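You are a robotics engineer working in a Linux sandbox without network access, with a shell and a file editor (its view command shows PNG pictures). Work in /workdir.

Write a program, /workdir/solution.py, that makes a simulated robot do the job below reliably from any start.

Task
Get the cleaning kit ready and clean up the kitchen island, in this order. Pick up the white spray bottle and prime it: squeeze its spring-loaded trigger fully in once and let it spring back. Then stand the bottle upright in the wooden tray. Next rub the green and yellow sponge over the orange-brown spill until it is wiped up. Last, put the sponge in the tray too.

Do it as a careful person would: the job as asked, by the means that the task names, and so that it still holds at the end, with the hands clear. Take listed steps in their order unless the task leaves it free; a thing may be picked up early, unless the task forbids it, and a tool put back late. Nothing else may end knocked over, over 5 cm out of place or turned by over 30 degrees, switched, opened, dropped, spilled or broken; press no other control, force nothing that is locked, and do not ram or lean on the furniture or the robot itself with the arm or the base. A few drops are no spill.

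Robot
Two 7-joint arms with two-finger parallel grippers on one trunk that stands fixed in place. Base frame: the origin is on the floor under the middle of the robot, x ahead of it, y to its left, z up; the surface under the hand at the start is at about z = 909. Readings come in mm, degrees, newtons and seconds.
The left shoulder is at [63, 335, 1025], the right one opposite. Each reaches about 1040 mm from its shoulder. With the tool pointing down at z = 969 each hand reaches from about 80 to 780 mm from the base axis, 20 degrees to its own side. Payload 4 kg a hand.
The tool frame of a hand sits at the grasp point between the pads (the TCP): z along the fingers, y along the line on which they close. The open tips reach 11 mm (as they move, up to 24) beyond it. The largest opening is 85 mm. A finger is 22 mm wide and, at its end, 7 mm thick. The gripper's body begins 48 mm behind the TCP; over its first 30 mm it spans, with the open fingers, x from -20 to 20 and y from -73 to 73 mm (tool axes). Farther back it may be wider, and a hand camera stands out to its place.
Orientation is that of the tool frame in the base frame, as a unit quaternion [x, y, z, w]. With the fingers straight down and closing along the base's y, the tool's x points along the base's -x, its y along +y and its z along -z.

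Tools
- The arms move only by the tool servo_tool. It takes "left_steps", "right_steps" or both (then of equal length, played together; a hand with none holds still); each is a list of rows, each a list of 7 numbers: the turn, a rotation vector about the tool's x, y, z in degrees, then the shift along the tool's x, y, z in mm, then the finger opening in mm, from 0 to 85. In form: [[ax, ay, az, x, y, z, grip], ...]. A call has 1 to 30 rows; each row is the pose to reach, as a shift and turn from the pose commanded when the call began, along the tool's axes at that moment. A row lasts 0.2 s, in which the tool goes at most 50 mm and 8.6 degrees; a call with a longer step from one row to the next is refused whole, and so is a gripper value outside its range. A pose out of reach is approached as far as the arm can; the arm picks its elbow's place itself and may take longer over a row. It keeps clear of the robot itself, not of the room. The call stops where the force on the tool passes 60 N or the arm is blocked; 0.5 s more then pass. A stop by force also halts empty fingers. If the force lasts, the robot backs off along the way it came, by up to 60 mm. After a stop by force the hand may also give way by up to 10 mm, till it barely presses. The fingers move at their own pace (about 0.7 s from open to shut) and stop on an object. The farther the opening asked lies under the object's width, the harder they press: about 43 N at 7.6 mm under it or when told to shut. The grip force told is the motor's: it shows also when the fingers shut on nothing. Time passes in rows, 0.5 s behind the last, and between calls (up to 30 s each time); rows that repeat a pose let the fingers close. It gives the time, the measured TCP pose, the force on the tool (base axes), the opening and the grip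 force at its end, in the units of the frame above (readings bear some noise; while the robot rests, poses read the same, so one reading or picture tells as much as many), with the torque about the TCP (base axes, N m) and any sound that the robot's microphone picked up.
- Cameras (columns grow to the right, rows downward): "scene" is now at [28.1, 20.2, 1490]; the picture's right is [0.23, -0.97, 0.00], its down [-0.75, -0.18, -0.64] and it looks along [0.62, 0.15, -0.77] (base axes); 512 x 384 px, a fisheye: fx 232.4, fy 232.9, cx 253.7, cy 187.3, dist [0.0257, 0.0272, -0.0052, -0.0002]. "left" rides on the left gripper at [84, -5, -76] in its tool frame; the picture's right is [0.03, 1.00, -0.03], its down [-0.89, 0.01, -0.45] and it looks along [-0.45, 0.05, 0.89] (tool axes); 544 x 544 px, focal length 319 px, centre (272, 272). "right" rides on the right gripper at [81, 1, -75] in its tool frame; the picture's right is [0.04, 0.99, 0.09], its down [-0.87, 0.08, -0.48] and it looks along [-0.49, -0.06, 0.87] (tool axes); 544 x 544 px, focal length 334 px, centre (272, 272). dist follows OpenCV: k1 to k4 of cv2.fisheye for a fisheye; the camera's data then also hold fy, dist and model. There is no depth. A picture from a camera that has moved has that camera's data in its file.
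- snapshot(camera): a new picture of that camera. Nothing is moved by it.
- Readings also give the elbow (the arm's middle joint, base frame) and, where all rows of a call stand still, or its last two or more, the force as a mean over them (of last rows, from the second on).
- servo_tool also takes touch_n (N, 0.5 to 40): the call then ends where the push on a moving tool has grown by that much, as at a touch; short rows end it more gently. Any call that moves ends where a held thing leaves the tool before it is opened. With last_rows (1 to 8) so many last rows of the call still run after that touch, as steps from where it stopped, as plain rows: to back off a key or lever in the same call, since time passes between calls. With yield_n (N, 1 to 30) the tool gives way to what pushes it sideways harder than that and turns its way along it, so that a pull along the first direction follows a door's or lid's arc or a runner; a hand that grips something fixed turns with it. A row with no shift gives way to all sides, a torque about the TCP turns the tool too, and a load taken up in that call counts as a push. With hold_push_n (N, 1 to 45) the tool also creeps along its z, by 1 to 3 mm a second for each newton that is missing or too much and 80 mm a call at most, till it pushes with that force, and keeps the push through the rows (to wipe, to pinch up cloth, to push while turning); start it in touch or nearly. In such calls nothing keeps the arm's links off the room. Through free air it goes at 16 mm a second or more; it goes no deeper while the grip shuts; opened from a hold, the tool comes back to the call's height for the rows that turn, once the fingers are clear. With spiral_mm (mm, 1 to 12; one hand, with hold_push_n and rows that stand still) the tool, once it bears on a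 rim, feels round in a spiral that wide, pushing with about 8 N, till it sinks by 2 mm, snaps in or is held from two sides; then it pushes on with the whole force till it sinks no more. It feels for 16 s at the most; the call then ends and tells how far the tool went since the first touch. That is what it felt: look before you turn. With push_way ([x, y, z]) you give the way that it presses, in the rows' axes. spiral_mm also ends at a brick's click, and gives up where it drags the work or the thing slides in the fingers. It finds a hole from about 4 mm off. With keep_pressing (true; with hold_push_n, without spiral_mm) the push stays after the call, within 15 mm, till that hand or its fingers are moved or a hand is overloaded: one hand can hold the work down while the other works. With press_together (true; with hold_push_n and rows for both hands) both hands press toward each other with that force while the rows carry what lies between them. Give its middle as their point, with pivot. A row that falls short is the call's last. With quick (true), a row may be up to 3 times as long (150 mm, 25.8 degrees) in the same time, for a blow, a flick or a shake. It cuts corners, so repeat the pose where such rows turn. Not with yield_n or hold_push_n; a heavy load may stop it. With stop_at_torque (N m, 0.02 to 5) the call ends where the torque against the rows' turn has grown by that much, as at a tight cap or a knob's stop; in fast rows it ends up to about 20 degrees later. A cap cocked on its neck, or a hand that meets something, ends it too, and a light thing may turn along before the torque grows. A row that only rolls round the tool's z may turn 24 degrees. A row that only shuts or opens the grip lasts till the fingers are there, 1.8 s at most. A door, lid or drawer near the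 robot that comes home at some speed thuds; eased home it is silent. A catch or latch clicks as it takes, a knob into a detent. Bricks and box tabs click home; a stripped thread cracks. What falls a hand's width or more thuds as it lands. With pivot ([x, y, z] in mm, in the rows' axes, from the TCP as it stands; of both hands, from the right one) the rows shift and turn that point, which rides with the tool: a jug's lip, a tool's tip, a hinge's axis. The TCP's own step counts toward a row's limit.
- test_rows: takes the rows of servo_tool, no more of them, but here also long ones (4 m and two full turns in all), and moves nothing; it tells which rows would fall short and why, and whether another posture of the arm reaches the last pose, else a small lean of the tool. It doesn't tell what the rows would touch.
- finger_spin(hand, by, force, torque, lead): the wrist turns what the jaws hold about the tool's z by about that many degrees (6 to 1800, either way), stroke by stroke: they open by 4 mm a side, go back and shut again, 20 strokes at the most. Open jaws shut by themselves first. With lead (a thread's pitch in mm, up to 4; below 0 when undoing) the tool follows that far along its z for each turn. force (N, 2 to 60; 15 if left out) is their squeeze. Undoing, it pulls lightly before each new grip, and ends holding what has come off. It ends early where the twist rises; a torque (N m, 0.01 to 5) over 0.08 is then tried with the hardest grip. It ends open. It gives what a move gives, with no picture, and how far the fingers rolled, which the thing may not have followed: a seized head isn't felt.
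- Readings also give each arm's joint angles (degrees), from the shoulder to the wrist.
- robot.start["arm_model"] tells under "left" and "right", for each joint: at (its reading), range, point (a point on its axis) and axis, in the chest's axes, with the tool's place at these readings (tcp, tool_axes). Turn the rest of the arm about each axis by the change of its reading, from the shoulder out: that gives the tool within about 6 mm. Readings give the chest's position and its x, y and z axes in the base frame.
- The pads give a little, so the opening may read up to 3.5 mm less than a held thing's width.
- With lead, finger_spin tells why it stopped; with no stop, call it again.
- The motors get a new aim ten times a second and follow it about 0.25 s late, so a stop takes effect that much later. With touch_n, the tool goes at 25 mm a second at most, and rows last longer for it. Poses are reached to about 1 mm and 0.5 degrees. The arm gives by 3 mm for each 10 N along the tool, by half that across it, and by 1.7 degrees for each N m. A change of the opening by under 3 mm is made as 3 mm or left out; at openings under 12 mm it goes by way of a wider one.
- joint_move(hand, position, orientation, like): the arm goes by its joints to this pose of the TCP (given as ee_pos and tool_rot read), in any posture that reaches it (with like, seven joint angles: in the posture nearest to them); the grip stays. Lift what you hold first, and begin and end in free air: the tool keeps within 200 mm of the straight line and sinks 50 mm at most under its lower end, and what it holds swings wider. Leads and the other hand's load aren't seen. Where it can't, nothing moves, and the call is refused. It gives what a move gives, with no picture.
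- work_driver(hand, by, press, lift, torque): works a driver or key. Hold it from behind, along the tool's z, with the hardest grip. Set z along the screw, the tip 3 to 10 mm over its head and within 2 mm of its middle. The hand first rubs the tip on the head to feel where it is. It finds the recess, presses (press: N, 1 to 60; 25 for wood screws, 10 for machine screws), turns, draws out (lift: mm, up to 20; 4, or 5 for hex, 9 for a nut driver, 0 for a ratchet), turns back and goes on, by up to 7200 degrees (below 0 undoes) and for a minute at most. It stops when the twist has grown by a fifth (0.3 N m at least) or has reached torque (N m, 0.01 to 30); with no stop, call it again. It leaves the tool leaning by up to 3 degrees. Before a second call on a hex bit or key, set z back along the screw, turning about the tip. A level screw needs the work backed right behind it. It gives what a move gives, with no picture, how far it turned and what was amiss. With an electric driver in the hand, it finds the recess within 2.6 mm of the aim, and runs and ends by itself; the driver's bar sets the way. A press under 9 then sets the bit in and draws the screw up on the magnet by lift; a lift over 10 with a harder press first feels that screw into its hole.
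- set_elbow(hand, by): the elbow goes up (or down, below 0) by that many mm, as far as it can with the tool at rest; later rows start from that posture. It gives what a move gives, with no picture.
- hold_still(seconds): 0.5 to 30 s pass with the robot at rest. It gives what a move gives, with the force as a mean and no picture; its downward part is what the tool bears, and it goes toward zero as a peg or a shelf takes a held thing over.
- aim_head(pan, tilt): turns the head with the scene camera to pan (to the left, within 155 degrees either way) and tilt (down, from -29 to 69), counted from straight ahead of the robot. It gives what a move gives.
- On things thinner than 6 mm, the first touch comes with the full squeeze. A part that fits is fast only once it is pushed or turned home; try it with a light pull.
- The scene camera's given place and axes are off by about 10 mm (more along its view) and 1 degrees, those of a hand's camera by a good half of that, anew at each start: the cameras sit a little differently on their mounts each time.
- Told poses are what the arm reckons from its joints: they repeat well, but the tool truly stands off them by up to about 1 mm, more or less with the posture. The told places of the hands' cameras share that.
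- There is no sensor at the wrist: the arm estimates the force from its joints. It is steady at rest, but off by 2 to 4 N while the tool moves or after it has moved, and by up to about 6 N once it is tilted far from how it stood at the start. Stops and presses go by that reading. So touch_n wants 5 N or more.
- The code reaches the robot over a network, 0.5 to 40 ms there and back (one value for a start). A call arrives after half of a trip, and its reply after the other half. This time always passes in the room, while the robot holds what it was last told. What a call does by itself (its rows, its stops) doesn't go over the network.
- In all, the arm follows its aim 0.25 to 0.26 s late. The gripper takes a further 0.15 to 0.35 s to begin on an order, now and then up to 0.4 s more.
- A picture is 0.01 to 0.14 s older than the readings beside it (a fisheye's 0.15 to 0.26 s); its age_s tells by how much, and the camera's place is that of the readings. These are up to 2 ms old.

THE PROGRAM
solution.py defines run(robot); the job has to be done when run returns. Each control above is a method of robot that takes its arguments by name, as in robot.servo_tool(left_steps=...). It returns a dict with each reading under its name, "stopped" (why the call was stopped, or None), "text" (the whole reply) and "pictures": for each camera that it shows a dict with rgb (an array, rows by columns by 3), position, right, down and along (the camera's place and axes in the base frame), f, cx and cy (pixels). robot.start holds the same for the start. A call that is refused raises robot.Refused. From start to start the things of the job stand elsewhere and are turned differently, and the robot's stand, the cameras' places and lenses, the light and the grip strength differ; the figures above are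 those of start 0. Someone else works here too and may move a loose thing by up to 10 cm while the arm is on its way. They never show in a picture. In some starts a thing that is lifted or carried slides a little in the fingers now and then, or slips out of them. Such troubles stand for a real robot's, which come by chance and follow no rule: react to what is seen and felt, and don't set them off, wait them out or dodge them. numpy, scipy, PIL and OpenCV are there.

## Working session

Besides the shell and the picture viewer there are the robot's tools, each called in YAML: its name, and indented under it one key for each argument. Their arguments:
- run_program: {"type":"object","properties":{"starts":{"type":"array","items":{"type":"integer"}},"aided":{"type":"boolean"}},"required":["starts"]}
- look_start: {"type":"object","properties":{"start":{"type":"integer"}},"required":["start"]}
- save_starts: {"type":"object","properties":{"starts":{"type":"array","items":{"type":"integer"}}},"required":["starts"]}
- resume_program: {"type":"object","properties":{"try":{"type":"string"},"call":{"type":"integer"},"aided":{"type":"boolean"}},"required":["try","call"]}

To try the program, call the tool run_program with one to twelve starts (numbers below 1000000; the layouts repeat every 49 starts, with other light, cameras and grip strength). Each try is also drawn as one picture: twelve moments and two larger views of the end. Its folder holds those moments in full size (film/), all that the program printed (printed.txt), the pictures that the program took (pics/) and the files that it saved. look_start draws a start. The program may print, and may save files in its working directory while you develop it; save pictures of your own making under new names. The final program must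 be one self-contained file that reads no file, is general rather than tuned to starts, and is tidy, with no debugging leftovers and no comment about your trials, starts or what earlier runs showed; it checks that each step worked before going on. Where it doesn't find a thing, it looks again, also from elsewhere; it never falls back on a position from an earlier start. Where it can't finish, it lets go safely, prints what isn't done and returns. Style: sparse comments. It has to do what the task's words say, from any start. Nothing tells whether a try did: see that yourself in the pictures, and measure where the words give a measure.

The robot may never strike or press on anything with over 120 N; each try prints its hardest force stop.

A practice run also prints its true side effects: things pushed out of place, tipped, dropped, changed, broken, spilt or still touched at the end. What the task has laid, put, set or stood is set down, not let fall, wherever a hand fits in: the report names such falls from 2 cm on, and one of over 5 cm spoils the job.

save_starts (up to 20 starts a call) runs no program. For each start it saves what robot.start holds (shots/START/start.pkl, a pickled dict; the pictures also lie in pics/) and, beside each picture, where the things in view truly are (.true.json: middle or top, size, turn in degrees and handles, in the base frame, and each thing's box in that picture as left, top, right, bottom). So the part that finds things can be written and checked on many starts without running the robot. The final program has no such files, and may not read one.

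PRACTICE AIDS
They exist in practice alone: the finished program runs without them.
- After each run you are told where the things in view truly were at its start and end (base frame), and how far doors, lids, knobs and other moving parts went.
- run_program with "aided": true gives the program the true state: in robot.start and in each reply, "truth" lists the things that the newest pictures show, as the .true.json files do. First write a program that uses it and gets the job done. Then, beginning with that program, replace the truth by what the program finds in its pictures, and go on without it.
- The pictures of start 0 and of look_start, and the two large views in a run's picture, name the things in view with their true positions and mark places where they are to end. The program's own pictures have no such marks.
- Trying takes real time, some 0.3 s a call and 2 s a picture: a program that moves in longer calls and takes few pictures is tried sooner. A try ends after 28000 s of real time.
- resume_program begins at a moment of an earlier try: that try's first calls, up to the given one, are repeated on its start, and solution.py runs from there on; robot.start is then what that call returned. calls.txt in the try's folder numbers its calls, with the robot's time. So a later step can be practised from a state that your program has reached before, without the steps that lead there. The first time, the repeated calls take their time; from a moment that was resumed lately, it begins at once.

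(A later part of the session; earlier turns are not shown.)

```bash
            return goals[index[k]], begin, cost[k]
    return None, None, np.inf


def sponge_place_in_tray(world):
    goals = placements(world.tray_spots(60), heading(world.tray.T[:3, 0]) + np.arange(0, 360, 15))
    rim = np.einsum("nij,pj->npi", goals[:, :3, :3], box_corners((-45, 0, 45), (-32, 32), (0,))) + goals[:, None, :3, 3]
    margin = -world.tray.outside(rim).max(1)
    apart = box_distance(apply(inv(world.bottle), rim), *BOTTLE_BOXES[0]).min(1)
    fit = (margin > 29) & (apart > 25)
    return first_to_lay_on(world, goals[fit], (4 * np.maximum(55 - margin, 0) + np.maximum(70 - apart, 0))[fit])


def sponge_relay(world, side):
    """A place on the worktop from which `side` can take the sponge with ease."""
    goals = placements(world.bare_spots(85, "sponge"), np.arange(0, 360, 20))
    later = replace(world, holder=None, sponge=None).posed(OTHER[side], Rig.PARKED)
    cost = np.full(len(goals), np.inf)
    for flip in (0.0, 180.0):
        total = 0
        for grasp in sponge_grasps()[1:4:2]:
            _, index, strain = later.options(side, goals @ pose(rotation=rot_z(flip)) @ grasp.T, gap=3)
            total = total + least(len(goals), index, strain) / 2
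        cost = np.minimum(cost, total)
    fit = np.isfinite(cost)
    return first_to_lay_on(world, goals[fit], (cost + 0.1 * norm(goals[:, :3, 3] - world.sponge[:3, 3]))[fit])


def plan_sponge(world, wiped):
    """The grasp that does most of what is left without laying the sponge down in between."""
    plans = []
    for side, grasp, q, begin in ways_to_take(world, "sponge", sponge_grasps()):
        if any(side == p[1] and grasp.cost == p[2].cost for p in plans):
            continue
        after = holding(world, "sponge", side, grasp, q)
        cost = grasp.cost + world.strain(side, q) + min(sponge_place_in_tray(after)[2], 2000 if wiped else 500)
        plans.append((cost + (0 if wiped else min(wiping_pose(after)[2], 1200)), side, grasp, begin))
    return min(plans, key=lambda p: p[0])[1:] if plans else None
E
cat > src/h_job.py <<'E'


# ---------------------------------------------------------------- looking

class Eyes(Rig):
    GOOD_FIT = 0.6

    def __init__(self, robot):
        super().__init__(robot)
        self.correction, self.white = {}, {}
        self.level_spread = 12.0

    def snap(self, camera):
        world, picture = self.world, self.call("snapshot", camera=camera)["pictures"][camera]
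        if camera in SIDES:
            view = View(picture, self.correction.get(camera, np.eye(4)), self.tool(camera), world.openings[camera])
        else:
            view = View(picture)
        circle = ring(0, 1, 1, 12) @ view.T[:3, :3].T
        for side in set(SIDES) - {camera}:
            centres, radii = world.balls(side, world.joints[side], loaded=False)
            for centre, radius in zip(centres[0], radii):
                if (centre - view.eye) @ view.T[:3, 2] > 20:
                    view.hide(centre + radius * circle)
        if world.worktop is None:
            bare = box_corners(np.arange(450, 1100, 35), np.arange(-600, 600, 35), (world.level,))
        else:
            bare = world.worktop.grid(25)
            bare = bare[world.worktop.outside(bare) < -60]
        if world.tray is not None:
            bare = bare[world.tray.outside(bare) > 50]
        white, before = view.commonest_colour(bare), self.white.get(camera)
        if white is not None and (before is None or np.ptp(np.log(white / before)) < 0.06):
            self.white[camera] = white
        view.balance(self.white.get(camera, np.median(view.rgb, (0, 1))))
        dev_view(self, camera, view)  #DEV
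        return view

    def aim(self, point):
        line = point - self.robot.start["pictures"]["scene"]["position"]
        down = np.degrees(np.arctan2(-line[2], norm(line[:2])))
        self.call("aim_head", pan=float(heading(line)), tilt=float(np.clip(down, 20, 65)))

    def survey(self):
        """Rough places of everything, from the head camera with the arms out of the way."""
        world = self.world
        for side in SIDES:
            self.park(side)
        found = {}
        for pan in (0, -30, 30):
            self.call("aim_head", pan=pan, tilt=45)
            view = self.snap("scene")
            plan = Plan(view, (800, 0, world.level), (700, 1500), 4)
            world.worktop = world.worktop or find_worktop(plan)
            if world.worktop is None:
                continue
            world.tray = world.tray or find_tray(plan, world.worktop)
            sponge = find_sponge(plan, world.worktop)
            if sponge is not None:
                world.sponge = found.setdefault("sponge", sponge.T)
            bottle = None if "bottle" in found else self.spot_bottle(view)
            if bottle is not None:
                world.bottle = found["bottle"] = bottle
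            if world.spill is None and world.tray is not None:
                world.spill = next(iter(find_spill(plan, self.bare_in(plan, 40), thinnest=30)), None)
            if len(found) == 2 and world.spill is not None:
                break
        dev_world(self, "survey")  #DEV

    def bare_in(self, plan, margin):
        """Where a plan shows the worktop itself."""
        world, view = self.world, plan.view
        clear = np.ones_like(view.open)
        tray = box_corners(*np.outer(world.tray.size / 2, (-1, 1)), (0, TRAY_TOP))
        sponge = box_corners((-45, 45), (-30, 30), (0, 31))
        for T, corners in ((world.tray.T, tray), (world.sponge, sponge), (world.bottle, BELLY)):
            if T is not None:
                grown = corners + 0.5 * margin * unit(corners - corners.mean(0))
                hull = cv2.convexHull(np.clip(view.project(apply(T, grown)), -3e3, 3e3).astype(np.int32))
                cv2.fillConvexPoly(clear, hull, 0)
        return ((plan.draw(clear) > 0.5) & (world.worktop.outside(plan.points) < -20)
                & (world.tray.outside(plan.points) > margin))

    def spot_bottle(self, view):
        """Searches a whole picture for the bottle, standing or lying."""
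        world = self.world
        teal = cv2.GaussianBlur(view.teal, (0, 0), 5 if view.dist is not None else 15)
        plan = Plan(view, (800, 0, world.level), (700, 1400), 10)
        on_top = world.worktop.outside(plan.points) < 0
        best, score = None, self.GOOD_FIT - 0.15
        for heights, guesses in (((60, 220, 235), standing_guesses), ((30, 55), lying_guesses)):
            evidence = sum(np.sqrt(abs(plan.draw(teal, h))) for h in heights) * on_top
            foot = plan.points.reshape(-1, 3)[evidence.argmax()].copy()
            foot[2] = world.ground(foot)
            T, fit = search_bottle(view, guesses(foot), 150, (30, 30, 3, 0.1, 0.1, 20))
            dev_log("spot", T[:3, 3], fit)  #DEV
            if fit > score:
                best, score = T, fit
            if score > 0.7:
                break
        return best

    def look_at(self, sides, target, distance, pitches, raised=5.0):
        """Brings a hand's camera to where it sees `target`, `raised` degrees above the picture's middle."""
        world, choices = self.world, []
        for side in sides:
            alone = world if world.holder else world.posed(OTHER[side], self.PARKED)
            out = heading(target - world.arms[side].shoulder)
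            goals, costs = [], []
            for swerve, pitch, farther in itertools.product(range(-60, 61, 20), pitches, (1, 1.2, 1.5, 2)):
                line = hand_axes(out + swerve, float(pitch))[:, 2]
                camera = pose(target - distance * farther * line, hand_axes(out + swerve, pitch + raised) @ rot_z(90.0))
                goals.append(camera @ inv(self.mount[side]))
                costs.append(0.5 * abs(swerve) + 3 * abs(pitch - pitches[0]) + 300 * (farther - 1))
            postures, index, strain = alone.options(side, goals, gap=50)
            cost = np.array(costs)[index] + 0.3 * strain + 0.3 * abs(postures - world.joints[side]).max(1)
            choices += [(cost[k], side, postures[k], goals[index[k]]) for k in ranked(cost, 1)]
        if not choices:
            raise Trouble("no place to look from")
        _, side, q, goal = min(choices, key=lambda choice: choice[0])
        if not world.holder:
            self.park(OTHER[side])
        self.travel(side, q, goal)
        self.calibrate(side)
        return side, self.snap(side)

    def calibrate(self, side):
        if side in self.correction:
            return
        views = []
        for opening in (25, 60, 85):
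            self.jaws(side, opening)
            views.append(self.snap(side))
        correction, agreement = calibrate_on_fingers(views)
        dev_log("calibrated", side, correction[:3, 3], rotvec(correction[:3, :3]), agreement)  #DEV
        if agreement > 0.6:
            self.correction[side] = correction

    def study_bottle(self):
        world = self.world
        for pitches in ((35, 45, 55, 25), (55, 65, 45), (45, 35)):
            if world.bottle is None:
                break
            lying = tilt(world.bottle) > 30
            middle = apply(world.bottle, BOTTLE_MIDDLE)
            side, view = self.look_at(SIDES, middle, 340, [p + 25 * lying for p in pitches])
            foot = np.r_[middle[:2], world.ground(middle)]
            spread = (30, 30, self.level_spread, *[4 if lying else 0.1] * 2, 20)
            T, fit = search_bottle(view, (lying_guesses if lying else standing_guesses)(foot), 170, spread)
            dev_bottle(self, "study", view, T, fit)  #DEV
            if fit > self.GOOD_FIT and side in self.correction:
                world.bottle = T
                if not lying:
                    self.note_level(T, 3.0)
                return
            world.bottle = self.spot_bottle(view)
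        raise Trouble("the bottle isn't where it seemed to be")

    def note_level(self, standing_bottle, spread):
        world = self.world
        gain = self.level_spread ** 2 / (self.level_spread ** 2 + spread ** 2)
        world.level += gain * (standing_bottle[2, 3] - world.ground(standing_bottle[:3, 3]))
        self.level_spread = max(self.level_spread * np.sqrt(1 - gain), 1.0)

    def study_tray(self):
        world = self.world
        for distance, pitches in ((520, (65, 55, 45)), (600, (55, 45, 65))):
            _, view = self.look_at([tray_hand(world)], world.tray.centre, distance, pitches, raised=12.0)
            tray = find_tray(Plan(view, (*world.tray.centre[:2], world.level), 420, 3), world.worktop)
            if tray is not None:
                world.tray = tray
                dev_world(self, "tray")  #DEV
                rim = apply(tray.T, box_corners(*np.outer(tray.size / 2 + 8, (-1, 0, 1)), (TRAY_WALL,)))
                if sample(view.open, view.project(rim)).mean() > 0.75:
                    return

    def sponge_in(self, view):
        world = self.world
        at = world.sponge[:3, 3]
        for _ in range(2):
            found = find_sponge(Plan(view, (*at[:2], world.ground(at)), 220, 1.2), world.worktop)
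            if found is None or world.ground(found.centre) == world.ground(at):
                break
            at = found.centre
        return None if found is None else found.T

    def study_sponge(self):
        world = self.world
        for distance in (300, 450):
            if world.sponge is None:
                break
            side, view = self.look_at(SIDES, world.sponge[:3, 3], distance, (70, 60, 80, 50), raised=10.0)
            found = self.sponge_in(view)
            if found is not None:
                world.sponge = found
                dev_world(self, "sponge")  #DEV
                return
        raise Trouble("the sponge isn't where it seemed to be")

    def study_spill(self):
        world = self.world
        for distance, pitches in ((300, (70, 60, 80)), (400, (55, 45, 65))):
            middle = np.r_[world.spill.mean(0)[:2], world.level]
            _, view = self.look_at(SIDES, middle, distance, pitches, raised=10.0)
            plan = Plan(view, middle, 150, 1.5)
            stains = find_spill(plan, self.bare_in(plan, 16), thinnest=5)
            if stains:
                world.spill = np.vstack(stains)
                dev_log("spill", world.spill.mean(0), np.ptp(world.spill, axis=0), [len(s) for s in stains])  #DEV
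                return
        raise Trouble("the spill isn't where it seemed to be")


# ---------------------------------------------------------------- the job

class Job(Eyes):
    def __init__(self, robot):
        super().__init__(robot)
        self.primed = self.bottle_stowed = self.wiped = self.sponge_stowed = False

    def unfold(self):
        for side in SIDES:
            self.swing(side, np.r_[self.world.joints[side][0], self.PARKED[1:]])

    def ready(self, side, target):
        if side not in self.correction:
            self.look_at([side], target, 400, (55, 45, 65, 35))
        if side not in self.correction:
            raise Trouble(f"the {side} camera doesn't see its fingers")

    def check_hold(self):
        world = self.world
        if not self.widths[0] < world.openings[world.holder] < self.widths[1]:
            name, world.holder = world.held, None
            raise Trouble(f"the {name} isn't in the hand")

    def take_bottle(self, side, grasp, begin):
        world = self.world
        self.ready(side, apply(world.bottle, BOTTLE_MIDDLE))
        self.park(OTHER[side])
        self.travel(side, begin, world.bottle @ grasp.approach[0])
        self.jaws(side, grasp.opening)
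        views, lean = [], 0.1 if tilt(world.bottle) < 10 else 4
        for step in grasp.approach[1:] + [grasp.T]:
            view = self.snap(side)
            T, fit = refine_bottle([view], world.bottle, (4, 4, self.level_spread, lean, lean, 2))
            dev_bottle(self, "approach", view, T, fit)  #DEV
            if fit < self.GOOD_FIT or norm(T[:3, 3] - world.bottle[:3, 3]) > 12:
                self.glide(side, world.bottle @ grasp.approach[0])
                raise Trouble("the bottle has moved")
            world.bottle = T
            self.glide(side, T @ step, step=15)
        self.jaws(side, 0)
        world.holder, world.held, world.grasp = side, "bottle", inv(world.bottle) @ self.tool(side)
        self.widths = grasp.widths
        self.check_hold()

    def carry_bottle(self, goal):
        world = self.world
        self.glide(world.holder, *carry_path(world, goal), step=20)
        self.check_hold()

    def set_down(self, goal):
        world = self.world
        side, tool = world.holder, goal @ world.grasp
        path = between(self.tool(side), shifted(tool, 8 * UP), 5) + between(shifted(tool, 8 * UP), shifted(tool, -12 * UP), 2)
        self.play(side, path, touch_n=7)
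        dev_log("set down", self.tool(side)[:3, 3] - tool[:3, 3])  #DEV

    def stand_bottle(self, goal, opening):
        world = self.world
        side = world.holder
        self.carry_bottle(goal)
        self.snap(side)
        self.set_down(goal)
        self.jaws(side, opening)
        world.holder = None
        self.glide(side, *withdrawal(self.tool(side)), step=15)
        self.jaws(side, 85)

    def prime(self):
        world = self.world
        helper = OTHER[world.holder]
        after, pinch_yaw = priming_place(world)
        if after is None:
            raise Trouble("no room to prime the bottle")
        self.carry_bottle(after.bottle)
        begin = pinch_posture(world, pinch_yaw)
        if begin is None:
            raise Trouble("the trigger is out of reach")
        pinch = trigger_pinch(pinch_yaw)
        self.travel(helper, begin, backed(world.bottle @ pinch, 120, 15))
        for step in (backed(pinch, 50), pinch):
            view = self.snap(helper)
            T, fit = search_bottle(view, [world.bottle], 40, (6, 6, 6, 3, 3, 3), level=False)
            dev_bottle(self, "pinch", view, T, fit)  #DEV
            if fit < self.GOOD_FIT:
                raise Trouble("the trigger isn't in sight")
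            world.grasp = inv(T) @ self.tool(world.holder)
            self.glide(helper, T @ step, step=12)
        self.snap(helper); self.snap("scene")
        self.jaws(helper, 66)
        self.play(helper, [T @ trigger_pinch(pinch_yaw, x) for x in (-14, -13, -11.5, -10, -9, -9, -9, -9)], [62, 58, 54, 50, 40, 35, 35, 35])
        self.snap(helper); self.snap("scene")
        self.play(helper, [T @ trigger_pinch(pinch_yaw, x) for x in (-9, -10, -11.5, -13, -14.5, -14.5, -14.5)], [54, 58, 62, 68, 85, 85, 85])
        self.snap(helper)
        self.glide(helper, backed(T @ pinch, 60), backed(T @ pinch, 120, 15), step=20)
        self.primed = True
        self.park(helper)

    def stow_bottle(self):
        world = self.world
        while not self.bottle_stowed:
            self.study_bottle()
            for side in SIDES:
                self.ready(side, apply(world.bottle, BOTTLE_MIDDLE))
            side, grasp, begin, direct = plan_bottle(world, self.primed)
            dev_log("plan", side, grasp.T[:3, 3], grasp.T[:3, 2], begin, direct)  #DEV
            self.take_bottle(side, grasp, begin)
            if direct and not self.primed:
                self.prime()
            goal = bottle_place_in_tray(world) if direct else None
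            self.bottle_stowed = goal is not None
            if goal is None:
                goal = handy_place(world, tray_hand(world))[0]
            self.stand_bottle(goal, grasp.opening)
        self.study_bottle()

    def take_sponge(self, side, grasp, begin):
        world = self.world
        self.park(OTHER[side])
        self.travel(side, begin, world.sponge @ grasp.approach[0])
        for step in grasp.approach[1:] + [grasp.T]:
            found = self.sponge_in(self.snap(side))
            dev_log("sponge approach", None if found is None else found[:3, 3] - world.sponge[:3, 3])  #DEV
            self.glide(side, world.sponge @ step, step=20)
        self.jaws(side, 46)
        world.holder, world.held, world.grasp = side, "sponge", inv(world.sponge) @ self.tool(side)
        self.snap(side)
        self.glide(side, shifted(self.tool(side), 80 * UP))
        self.snap(side)

    def wipe(self):
        world = self.world
        side = world.holder
        on_spill, begin, _ = wiping_pose(world)
        tools = [T @ world.grasp for T in wipe_strokes(on_spill, world.spill)]
        self.travel(side, begin, shifted(tools[0], 70 * UP))
        for part in (tools[:2], tools[1:3], tools[2:], tools):
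            self.glide(side, shifted(part[0], 70 * UP), shifted(part[0], 3 * UP))
            self.play(side, [part[0]] * 5 + through(part, 20), hold_push_n=10, push_way=(-part[0][2, :3]).tolist())
            self.glide(side, shifted(self.tool(side), 40 * UP), backed(on_spill @ world.grasp, 130) @ pose((-60, 0, 0)))
            self.snap(side)
        self.wiped = True

    def lay_sponge(self, goal, begin):
        world = self.world
        side = world.holder
        self.travel(side, begin, shifted(goal @ world.grasp, 95 * UP))
        self.snap(side)
        self.set_down(goal)
        self.jaws(side, 78)
        world.holder = None
        self.glide(side, shifted(self.tool(side), 95 * UP))
        self.jaws(side, 85)

    def work(self):
        world = self.world
        self.unfold()
        self.survey()
        self.study_tray()
        self.stow_bottle()
        self.study_spill()
        self.study_sponge()
        self.take_sponge(*plan_sponge(world, False))
        self.wipe()
        self.lay_sponge(*sponge_place_in_tray(world)[:2])
        self.survey()


def run(robot):
    try: Job(robot).work()
    finally: dev_end()  #DEV
E
sed -i 's/^OTHER = .*/&\nNOMINAL_LEVEL = 909.0  # first guess at the worktop'"'"'s height; the cameras refine it/' src/a_kin.py
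cat > dev/devlog.py <<'E'


import pickle, time, os
_DEV = dict(log=None, truth={}, views=[], n=0, t=0)
def _fmt(a):
    if isinstance(a, np.ndarray): return '[' + ' '.join(f'{x:.1f}' for x in a.ravel()) + ']'
    if isinstance(a, float): return f'{a:.2f}'
    return str(a)
def dev_log(*a):
    if _DEV['log'] is None: _DEV['log'] = open('log.txt', 'w')
    print(f"{_DEV['n']:3d} {_DEV['t']:5.0f}", *map(_fmt, a), file=_DEV['log'], flush=True)
def dev_call(job, control, args, reply):
    _DEV['n'] += 1; _DEV['t'] = reply.get('t', _DEV['t'])
    _DEV['truth'].update({t['name']: dict(t, n=_DEV['n']) for t in reply.get('truth') or [] if control == 'snapshot'})
    if control in ('servo_tool', 'joint_move'):
        h = args.get('hand') or ('left' if 'left_steps' in args else 'right')
        extra = [l for l in reply['text'].split('\n') if not l.startswith(('t:', 'left_', 'right_', 'chest', 'head pan')) and 'joints allow' not in l]
        dev_log('  .', control[:5], h[0], np.array(reply[h + '_ee_pos']), 'q', [int(x) for x in reply[h + '_joint angles']], 'w', reply[h + '_grip_width'], reply[h + '_gripper_force'], 'F', np.array(reply[h + '_contact_force']), {k: v for k, v in args.items() if k in ('touch_n', 'hold_push_n')} or '', *(['!!', *extra] if extra else []), reply['stopped'] or '')
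def dev_view(job, camera, view):
    w = job.world
    _DEV['views'].append(dict(n=_DEV['n'], cam=camera, picture=job.state['pictures'][camera], corr=job.correction.get(camera, np.eye(4)), tool=view.tool, opening=view.opening, open=np.packbits(view.open > .5), white=job.white.get(camera), truth=dict(_DEV['truth']),
        world=dict(joints=dict(w.joints), openings=dict(w.openings), level=w.level, worktop=w.worktop and (w.worktop.T, w.worktop.size), tray=w.tray and (w.tray.T, w.tray.size), bottle=w.bottle, sponge=w.sponge, spill=w.spill, holder=w.holder, held=w.held, grasp=w.grasp)))
def dev_bottle(job, tag, view, T, fit):
    b = _DEV['truth'].get('spray bottle'); e = ''
    if b: e = np.r_[apply(T, [-2.5, 0, 134.8]) - b['centre'], wrap(heading(T[:3, 0]) - b.get('yaw', 0)), tilt(T) - b.get('tilt', 0), _DEV['n'] - b['n']]
    _DEV['views'][-1]['fit'] = T
    dev_log('bottle', tag, T[:3, 3], float(heading(T[:3, 0])), float(tilt(T)), 'fit', float(fit), 'err', e)
def dev_world(job, tag):
    w = job.world; o = []
    for n, T, tn, key in (('B', w.bottle, 'spray bottle', 'centre'), ('S', w.sponge, 'sponge', 'centre'), ('T', w.tray and w.tray.T, 'serving tray', 'top')):
        t = _DEV['truth'].get(tn)
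        o += [n, None if T is None else np.r_[T[:2, 3], heading(T[:3, 0])]] + (['e', T[:2, 3] - t[key][:2]] if t and T is not None else [])
    dev_log(tag, *o, w.tray and w.tray.size, 'spill', None if w.spill is None or not len(w.spill) else w.spill.mean(0)[:2], 'level', float(w.level))
def dev_end():
    for v in _DEV['views']:
        v['picture'] = dict(v['picture'], rgb=cv2.imencode('.png', v['picture']['rgb'])[1])
    pickle.dump(_DEV['views'], open('views.pkl', 'wb'))
E
cat > dev/build.py <<'E'
import glob,sys,re
src=''.join(open(f).read() for f in sorted(glob.glob('/workdir/src/*.py')))
if len(sys.argv)>1 and sys.argv[1]=='final':
    src=''.join(l for l in src.splitlines(True) if '#DEV' not in l)
else:
    src+=open('/workdir/dev/devlog.py').read()+''.join(open(f).read() for f in sys.argv[1:])
compile(src,'solution.py','exec');open('/workdir/solution.py','w').write(src);print(len(src.splitlines()),'lines')
E
python3 dev/build.py; df -h /workdir | tail -1; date
```

```text
1546 lines
/dev/vda        252G  2.3G   79G   3% /
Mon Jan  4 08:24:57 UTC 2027
```

run_program:
  starts: [0,7,14]
  aided: true

```text
start 0: the program crashed; ended at 223 s after 102 calls; force stops 0; side effects: sponge is still touched; picture: runs/007_start0/film.png
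truly, at the start (base frame, mm): spray bottle middle [835.0, 45.0, 1043.0], turned -41.0 degrees; spray bottle trigger middle [807.0, 69.0, 1134.0], turned to -0.0 degrees (shut 0.0, open 20.0); serving tray top [520.0, 230.0, 918.0], turned -64.0 degrees; sponge middle [353.0, -87.0, 925.0]; wooden tray middle [520.0, 230.0, 935.0], turned -64.0 degrees
truly, at the end (base frame, mm): spray bottle middle [501.0, 318.0, 1053.0], turned -136.0 degrees; serving tray top [520.0, 230.0, 918.0], turned -64.0 degrees; sponge middle [403.0, -167.0, 1030.0]; wooden tray middle [520.0, 230.0, 935.0], turned -64.0 degrees
truly, parts that move: spray bottle trigger turns from 0 (shut) to 20 (open) degrees: -0 at the start, -0 to 20 on the way, -0 at the end
Traceback (most recent call last):
  File "solution.py", line 1508, in run
    try: Job(robot).work()
         ~~~~~~~~~~~~~~~^^
  File "solution.py", line 1502, in work
    self.wipe()
    ~~~~~~~~~^^
  File "solution.py", line 1478, in wipe
    self.glide(side, shifted(self.tool(side), 40 * UP), backed(on_spill @ world.grasp, 130) @ pose((-60, 0, 0)))
    ~~~~~~~~~~^^^^^^^^^^^^^^^^^^^^^^^^^^^^^^^^^^^^^^^^^^^^^^^^^^^^^^^^^^^^^^^^^^^^^^^^^^^^^^^^^^^^^^^^^^^^^^^^^^
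  File "solution.py", line 803, in glide
    raise Trouble(f"the {side} hand fell short: {stopped}")
<run_path>.Trouble: the left hand fell short: None

start 7: the program crashed; ended at 168 s after 82 calls; force stops 0; side effects: sponge is still touched; picture: runs/007_start7/film.png
truly, at the start (base frame, mm): spray bottle middle [819.0, -33.0, 1049.0], turned 168.0 degrees; sponge middle [598.0, -48.0, 930.0]
truly, at the end (base frame, mm): spray bottle middle [842.0, 425.0, 1058.0], turned -163.0 degrees; sponge middle [548.0, -216.0, 968.0]; middle island unit drawer middle [646.0, -36.0, 792.0], slid to 0.0 (shut 0.0, open 475.0); far island unit drawer middle [599.0, -589.0, 792.0], slid to 0.0 (shut 0.0, open 475.0)
truly, parts that move: middle island unit drawer slides from 0 (shut) to 475 (open) mm: 0 at the start, 0 to 0 on the way, 0 at the end; spray bottle trigger turns from 0 (shut) to 20 (open) degrees: -0 at the start, -0 to 20 on the way, -0 at the end; near island unit drawer slides from 0 (shut) to 475 (open) mm: 0 at the start, 0 to 0 on the way, 0 at the end; far island unit drawer slides from 0 (shut) to 475 (open) mm: 0 at the start, 0 to 0 on the way, 0 at the end
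Traceback (most recent call last):
  File "solution.py", line 1508, in run
    try: Job(robot).work()
         ~~~~~~~~~~~~~~~^^
  File "solution.py", line 1502, in work
    self.wipe()
    ~~~~~~~~~^^
  File "solution.py", line 1478, in wipe
    self.glide(side, shifted(self.tool(side), 40 * UP), backed(on_spill @ world.grasp, 130) @ pose((-60, 0, 0)))
    ~~~~~~~~~~^^^^^^^^^^^^^^^^^^^^^^^^^^^^^^^^^^^^^^^^^^^^^^^^^^^^^^^^^^^^^^^^^^^^^^^^^^^^^^^^^^^^^^^^^^^^^^^^^^
  File "solution.py", line 803, in glide
    raise Trouble(f"the {side} hand fell short: {stopped}")
<run_path>.Trouble: the left hand fell short: None

start 14: the program crashed; ended at 202 s after 100 calls; force stops 0; side effects: sponge is still touched; picture: runs/007_start14/film.png
truly, at the start (base frame, mm): spray bottle middle [994.0, 17.0, 1045.0], turned 101.0 degrees; serving tray top [827.0, 542.0, 920.0], turned 86.0 degrees; sponge middle [489.0, -96.0, 927.0]
truly, at the end (base frame, mm): spray bottle middle [854.0, 640.0, 1055.0], turned -162.0 degrees; serving tray top [827.0, 542.0, 920.0], turned 86.0 degrees; sponge middle [612.0, -371.0, 1047.0]; far island unit drawer middle [625.0, -647.0, 788.0], slid to 0.0 (shut 0.0, open 475.0); middle island unit drawer middle [685.0, -95.0, 788.0], slid to 0.0 (shut 0.0, open 475.0)
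truly, parts that move: middle island unit drawer slides from 0 (shut) to 475 (open) mm: 0 at the start, 0 to 0 on the way, 0 at the end; spray bottle trigger turns from 0 (shut) to 20 (open) degrees: -0 at the start, -0 to 20 on the way, -0 at the end; near island unit drawer slides from 0 (shut) to 475 (open) mm: 0 at the start, 0 to 0 on the way, 0 at the end; far island unit drawer slides from 0 (shut) to 475 (open) mm: 0 at the start, 0 to 0 on the way, 0 at the end
Traceback (most recent call last):
  File "solution.py", line 1508, in run
    try: Job(robot).work()
         ~~~~~~~~~~~~~~~^^
  File "solution.py", line 1502, in work
    self.wipe()
    ~~~~~~~~~^^
  File "solution.py", line 1478, in wipe
    self.glide(side, shifted(self.tool(side), 40 * UP), backed(on_spill @ world.grasp, 130) @ pose((-60, 0, 0)))
    ~~~~~~~~~~^^^^^^^^^^^^^^^^^^^^^^^^^^^^^^^^^^^^^^^^^^^^^^^^^^^^^^^^^^^^^^^^^^^^^^^^^^^^^^^^^^^^^^^^^^^^^^^^^^
  File "solution.py", line 803, in glide
    raise Trouble(f"the {side} hand fell short: {stopped}")
<run_path>.Trouble: the right hand fell short: None
```

```bash
cd /workdir && ls . src dev runs && wc -l src/*.py dev/*.py && cat src/a_kin.py src/b_view.py
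```

```text
.:
dev
pics
runs
shots
solution.py
src
start0

dev:
ba.pkl
ba.py
ba6.pkl
build.py
bv.pkl
cal6.pkl
col.py
common.py
devlog.py
fing0.py
fing1.py
m.png
m0.png
m12.png
m2.png
mont.py
probe2.py
probe3.py
probe_lib.py
rect.py
rect2.py
t_b.py
t_b2.py
t_cal.py
t_cal2.py
t_cal3.py
t_f.py
tab.py

runs:
004_start35
005_start0
005_start3
005_start34
006_start1
006_start17
006_start21
006_start22
006_start28
006_start29
006_start35
006_start4
006_start40
006_start46
006_start7
006_start9
007_start0
007_start14
007_start7

src:
a_kin.py
b_view.py
c_bottle.py
d_flat.py
e_world.py
f_rig.py
g_plan.py
h_job.py
   158 src/a_kin.py
   138 src/b_view.py
   197 src/c_bottle.py
   106 src/d_flat.py
   149 src/e_world.py
    86 src/f_rig.py
   292 src/g_plan.py
   383 src/h_job.py
    41 dev/ba.py
     7 dev/build.py
    35 dev/col.py
    20 dev/common.py
    37 dev/devlog.py
    15 dev/fing0.py
    23 dev/fing1.py
    10 dev/mont.py
    46 dev/probe2.py
    29 dev/probe3.py
    39 dev/probe_lib.py
    21 dev/rect.py
    31 dev/rect2.py
    10 dev/t_b.py
    12 dev/t_b2.py
    23 dev/t_cal.py
    21 dev/t_cal2.py
    16 dev/t_cal3.py
    18 dev/t_f.py
    17 dev/tab.py
  1980 total
import itertools
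from dataclasses import dataclass, replace

import cv2
import numpy as np
from scipy import ndimage
from scipy.spatial.transform import Rotation

UP = np.array([0.0, 0.0, 1.0])
SIDES = {"left": 1, "right": -1}
OTHER = {"left": "right", "right": "left"}
NOMINAL_LEVEL = 909.0  # first guess at the worktop's height; the cameras refine it


# ---------------------------------------------------------------- geometry

def unit(v):
    v = np.asarray(v, float)
    return v / np.maximum(np.linalg.norm(v, axis=-1, keepdims=True), 1e-9)


def norm(v):
    return np.linalg.norm(v, axis=-1)


def wrap(angle, period=360.0):
    return (angle + period / 2) % period - period / 2


def turn(rotvec):
    return Rotation.from_rotvec(rotvec, degrees=True).as_matrix()


def rotvec(matrix):
    return Rotation.from_matrix(matrix).as_rotvec(degrees=True)


def rot_z(angle):
    return turn(np.multiply.outer(angle, UP))


def rot_y(angle):
    return turn(np.multiply.outer(angle, [0.0, 1.0, 0.0]))


def heading(v):
    return np.degrees(np.arctan2(v[..., 1], v[..., 0]))


def pose(position=(0, 0, 0), rotation=None):
    T = np.eye(4)
    T[:3, 3] = position
    if rotation is not None:
        T[:3, :3] = rotation
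    return T


def inv(T):
    return np.linalg.inv(T)


def apply(T, points):
    return np.asarray(points, float) @ T[:3, :3].T + T[:3, 3]


def shifted(T, by):
    return pose(by) @ T


def hand_axes(yaw, pitch):
    """Fingers pointing along `yaw`, `pitch` degrees down; jaws level, camera on top."""
    return rot_z(yaw) @ rot_y(90.0 + pitch) @ rot_z(180.0)


def between(A, B, step=30.0, step_deg=6.0):
    shift, spin = B[:3, 3] - A[:3, 3], rotvec(A[:3, :3].T @ B[:3, :3])
    n = max(1, int(np.ceil(max(norm(shift) / step, norm(spin) / step_deg))))
    return [pose(A[:3, 3] + shift * k / n, A[:3, :3] @ turn(spin * k / n)) for k in range(1, n + 1)]


def through(poses, step=30.0, step_deg=6.0):
    return [T for A, B in zip(poses, poses[1:]) for T in between(A, B, step, step_deg)]


# ---------------------------------------------------------------- arm kinematics

class Arm:
    UPPER, FORE, HAND = 420.8, 314.4, 309.5

    def __init__(self, side, model, chest):
        self.sign = SIDES[side]
        self.at = np.array(model["at"])
        self.low, self.high = np.array(model["range"]).T
        self.points = np.array(model["point"]) + chest
        self.axes = unit(model["axis"])
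        self.cross = np.array([np.cross(np.eye(3), a) for a in self.axes])
        self.tcp = np.array(model["tcp"]) + chest
        self.tool = Rotation.from_matrix(np.array(model["tool_axes"]).T).as_matrix()
        self.shoulder = np.array([*self.points[0, :2], self.points[1, 2]])

    def forward(self, q):
        """Tool poses, joint points and joint axes for a batch of postures."""
        change = np.radians(np.atleast_2d(q) - self.at)
        n = len(change)
        R, t = np.tile(np.eye(3), (n, 1, 1)), np.zeros((n, 3))
        points, axes = np.empty((n, 7, 3)), np.empty((n, 7, 3))
        for j, K in enumerate(self.cross):
            points[:, j], axes[:, j] = R @ self.points[j] + t, R @ self.axes[j]
            a = change[:, j, None, None]
            R = R @ (np.eye(3) + np.sin(a) * K + (1 - np.cos(a)) * (K @ K))
            t = points[:, j] - R @ self.points[j]
        T = np.tile(np.eye(4), (n, 1, 1))
        T[:, :3, :3], T[:, :3, 3] = R @ self.tool, R @ self.tcp + t
        return T, points, axes

    def follow(self, q, goals, rounds=3):
        """Least joint motion from q toward the goal poses; also tells which were reached."""
        q = np.array(np.atleast_2d(q), float)
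        for k in range(rounds + 1):
            T, points, axes = self.forward(q)
            spin = np.radians(rotvec(goals[..., :3, :3] @ T[:, :3, :3].transpose(0, 2, 1)))
            miss = np.hstack([(goals[..., :3, 3] - T[:, :3, 3]) / 300, spin])
            if k == rounds:
                return q, norm(miss) < 0.01
            J = np.concatenate([np.cross(axes, T[:, None, :3, 3] - points) / 300, axes], 2)
            gram = J.transpose(0, 2, 1) @ J + 1e-3 * np.eye(6)
            q += np.degrees(J @ np.linalg.solve(gram, miss[..., None]))[..., 0]

    def postures(self, goals, swivels=(0,), margin=6.0):
        """Elbow-up postures for a batch of tool poses, with the index of the pose each one reaches."""
        goals = np.reshape(goals, (-1, 4, 4))
        span = goals[:, :3, 3] - self.HAND * goals[:, :3, 2] - self.shoulder
        near = np.flatnonzero((norm(span) > 250) & (norm(span) < self.UPPER + self.FORE - 8))
        if not len(near):
            return np.zeros((0, 7)), near
        index, swivel, flip = (a.ravel() for a in np.meshgrid(near, swivels, (1, -1)))
        span, d = span[index], norm(span[index])
        bend = np.degrees(np.arccos((d ** 2 - self.UPPER ** 2 - self.FORE ** 2) / (2 * self.UPPER * self.FORE)))
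        lift = np.degrees(np.arccos((d ** 2 + self.UPPER ** 2 - self.FORE ** 2) / (2 * self.UPPER * d)))
        lean = np.degrees(np.arccos(span[:, 2] / d)) - lift
        upper = turn(unit(span) * -self.sign * swivel[:, None]) @ rot_z(heading(span)) @ rot_y(lean)
        a1, a2, a3 = self.euler(upper, np.where(lean < 0, -1, 1))
        a1, a3 = np.where(swivel == 0, heading(span), a1), np.where(swivel == 0, 0, a3)
        rest = (upper @ rot_y(bend)).transpose(0, 2, 1) @ goals[index, :3, :3] @ rot_z(180.0)
        a5, a6, a7 = self.euler(rest, flip)
        s = self.sign
        q, reached = self.follow(np.column_stack([-s * a1, a2, s * a3, bend, s * a5, a6, s * a7]), goals[index])
        good = reached & (self.slack(q) > margin)
        return q[good], index[good]

    @staticmethod
    def euler(R, flip):
        return (np.degrees(np.arctan2(flip * R[:, 1, 2], flip * R[:, 0, 2])),
                np.degrees(flip * np.arccos(np.clip(R[:, 2, 2], -1, 1))),
                np.degrees(np.arctan2(flip * R[:, 2, 1], -flip * R[:, 2, 0])))

    def slack(self, q):
        return np.minimum(q - self.low, self.high - q).min(-1)


# ---------------------------------------------------------------- pictures

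def sample(image, pixels, outside=0.0):
    pixels = np.asarray(pixels)
    return ndimage.map_coordinates(image, [pixels[..., 1], pixels[..., 0]], order=1, cval=outside)


class View:
    """A picture with its camera; hand pictures also know the tool's pose and opening."""

    def __init__(self, picture, correction=np.eye(4), tool=None, opening=None):
        self.rgb = np.asarray(picture["rgb"], np.float32)
        axes = np.column_stack([picture["right"], picture["down"], picture["along"]])
        self.T = pose(picture["position"], Rotation.from_matrix(axes).as_matrix()) @ correction
        self.eye = self.T[:3, 3]
        self.f = np.array([picture["f"], picture.get("fy", picture["f"])])
        self.centre = np.array([picture["cx"], picture["cy"]]) - 0.5
        self.size = np.array(self.rgb.shape[1::-1])
        self.dist = picture["dist"] if picture.get("model") == "fisheye" else None
        self.tool, self.opening = tool, opening
        self.open = np.ones(self.rgb.shape[:2], np.float32)
        if tool is not None:
            for part in gripper_parts(opening):
                self.hide(apply(tool, part))

    def pixels(self, local):
        if self.dist is None:
            return local[..., :2] / np.maximum(local[..., 2:], 5.0) * self.f + self.centre
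        angle = np.arctan2(norm(local[..., :2]), local[..., 2])
        radius = angle * np.polyval([*self.dist[::-1], 1.0], np.minimum(angle, 1.5) ** 2)
        return unit(local[..., :2]) * radius[..., None] * self.f + self.centre

    def project(self, points):
        return self.pixels((np.asarray(points, float) - self.eye) @ self.T[:3, :3])

    def hide(self, points):
        """Marks the image of these points' hull as blocked by the robot."""
        if np.any((points - self.eye) @ self.T[:3, 2] > 20):
            hull = cv2.convexHull(np.clip(self.project(points), -3e3, 3e3).astype(np.int32))
            cv2.fillConvexPoly(self.open, hull, 0)

    def commonest_colour(self, points):
        at = self.project(points)
        at = at[sample(self.open, at) > 0.9]
        soft = cv2.blur(self.rgb, (5, 5))
        colours = np.log(np.column_stack([sample(soft[..., c], at) for c in range(3)]) + 1)
        colours = colours[(colours.mean(1) > 3.5) & (colours[:, 0] - colours[:, 2] < 0.5)]
        if len(colours) < 15:
            return None
        alike = norm((colours[:, None] - colours) @ [[1, 0, 0], [-1, -1, 0.3], [0, 1, 0]]) < 0.05
        return np.exp(np.median(colours[alike[alike.sum(1).argmax()]], 0))

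    def balance(self, worktop):
        """Colour measures relative to the worktop's colour, which takes out light and colour cast."""
        self.log = np.log(cv2.GaussianBlur(self.rgb, (0, 0), 0.7) / np.float32(worktop) * 0.94 + 0.06)
        self.light = self.log[..., 1]
        self.red, self.blue = self.log[..., 0] - self.light, self.log[..., 2] - self.light
        self.teal = (np.clip((-self.red - 0.1) / 0.3, 0, 1) * self.open * (self.light > -1.5)
                     * np.clip((self.blue - 0.25 * self.red + 0.1) / 0.08, 0, 1)
                     * np.clip((0.15 - self.blue - 0.4 * self.red) / 0.08, 0, 1)).astype(np.float32)


def box_corners(xs, ys, zs):
    return np.array(list(itertools.product(xs, ys, zs)), float)


def tip_reach(opening):
    """How far the fingertips stand beyond the TCP: the fingers swing on 57 mm links."""
    return np.sqrt(57.15 ** 2 - (opening / 2 - 5.2) ** 2) - 32.8


def gripper_parts(opening):
    tip, y = tip_reach(opening), opening / 2
    finger = np.vstack([box_corners((-12, 12), (y - 1, y + 9), (tip + 1, tip - 39)),
                        box_corners((-9, 9), (y + 15,), (tip - 10, tip - 39))])
    links = np.vstack([box_corners((-20, 20), (y + 3, y + 35), (tip - 38,)),
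                       box_corners((-20, 20), (5, 75), (-85,))])
    palm = box_corners((-38, 38), (-40, 40), (-74, -90))
    return [palm] + [part * [1, side, 1] for part in (finger, links) for side in (1, -1)]


def pad_outline(opening):
    """Points on the edges of the dark pads (tool frame), and points just outside of them."""
    tip, corner = tip_reach(opening), 5.0
    arc = np.radians(np.linspace(15, 75, 4))
    edge = [(-11, 0, tip - d, -1, 0) for d in np.linspace(corner, 34, 16)]
    edge += [(11, 1.5, tip - d, 1, 0) for d in np.linspace(corner, 34, 16)]
    edge += [(x, 0, tip, 0, 1) for x in np.linspace(-6, 6, 10)]
    edge += [(corner - 11 - corner * np.cos(a), 0, tip - corner + corner * np.sin(a), -np.cos(a), np.sin(a))
             for a in arc]
    edge = np.array(edge)
    on = edge[:, :3] + [0, opening / 2, 0]
    off = on + 0.2 * np.column_stack([edge[:, 3], 0 * edge[:, 3], edge[:, 4]])
    along = on + 0.2 * np.column_stack([edge[:, 4], 0 * edge[:, 3], -edge[:, 3]])
    return [np.vstack([p, p * [1, -1, 1]]) for p in (on, off, along)]


def calibrate_on_fingers(views):
    """The hand camera's true pose relative to its told one, from where its own finger pads show."""
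    slopes, outlines = [], []
    for view in views:
        light = np.log(view.rgb.mean(2) + 25)
        slopes.append({s: [ndimage.gaussian_filter(light, s, order=o) * s for o in ((0, 1), (1, 0))]
                       for s in (3.0, 1.0)})
        outlines.append([apply(inv(view.T) @ view.tool, p) for p in pad_outline(view.opening)])

    def edges(k, x):
        on, off, along = (views[k].pixels(apply(inv(pose(x[:3], turn(x[3:]))), p)) for p in outlines[k])
        normal = unit((along - on)[:, ::-1] * [1, -1])
        return on, normal * np.sign(((off - on) * normal).sum(1))[:, None]

    def rise(k, scale, at, normal):
        across, down = (sample(g, at) for g in slopes[k][scale])
        return across * normal[..., 0] + down * normal[..., 1] - abs(across * normal[..., 1] - down * normal[..., 0])

    side = np.arange(-17, 17.1, 1.3)
    shifts = np.array([(x, y + 0.3 * z, z) for x in side for y in 1.3 * side for z in np.arange(-36, 37, 2.5)])
    score = -0.1 * norm(shifts / [4, 4, 9]) ** 2
    for k, view in enumerate(views):
        at = view.pixels(outlines[k][0][None, ::2] - shifts[:, None])
        score += np.clip(rise(k, 3.0, at, edges(k, np.zeros(6))[1][::2]), 0, 0.2).sum(1) / 0.2
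    x = np.r_[shifts[score.argmax()], 0, 0, 0]
    prior = np.diag(1 / np.array([5, 5, 10, 0.5, 0.5, 0.5]) ** 2)
    for reach in (8, 6, 4, 3, 2, 2):
        A, b, hits = prior.copy(), -prior @ x, []
        offsets = np.arange(-reach, reach + 0.1, 0.25)
        for k in range(len(views)):
            at, normal = edges(k, x)
            profile = rise(k, 1.0, at[:, None] + offsets[:, None] * normal[:, None], normal[:, None])
            miss = offsets[profile.argmax(1)]
            weight = (profile.max(1) > 0.04) / (1 + (3 * miss / reach) ** 2) ** 2
            J = np.column_stack([((edges(k, x + 0.01 * e)[0] - at) * normal).sum(1) / 0.01 for e in np.eye(6)])
            A, b = A + J.T * weight @ J, b + J.T * weight @ miss
            hits += list(weight[np.all((at > 0) & (at < views[k].size - 1), 1)] > 0.1)
        x = x + np.linalg.solve(A, b)
    return pose(x[:3], turn(x[3:])), np.sum(hits) / max(len(hits), 40)
```

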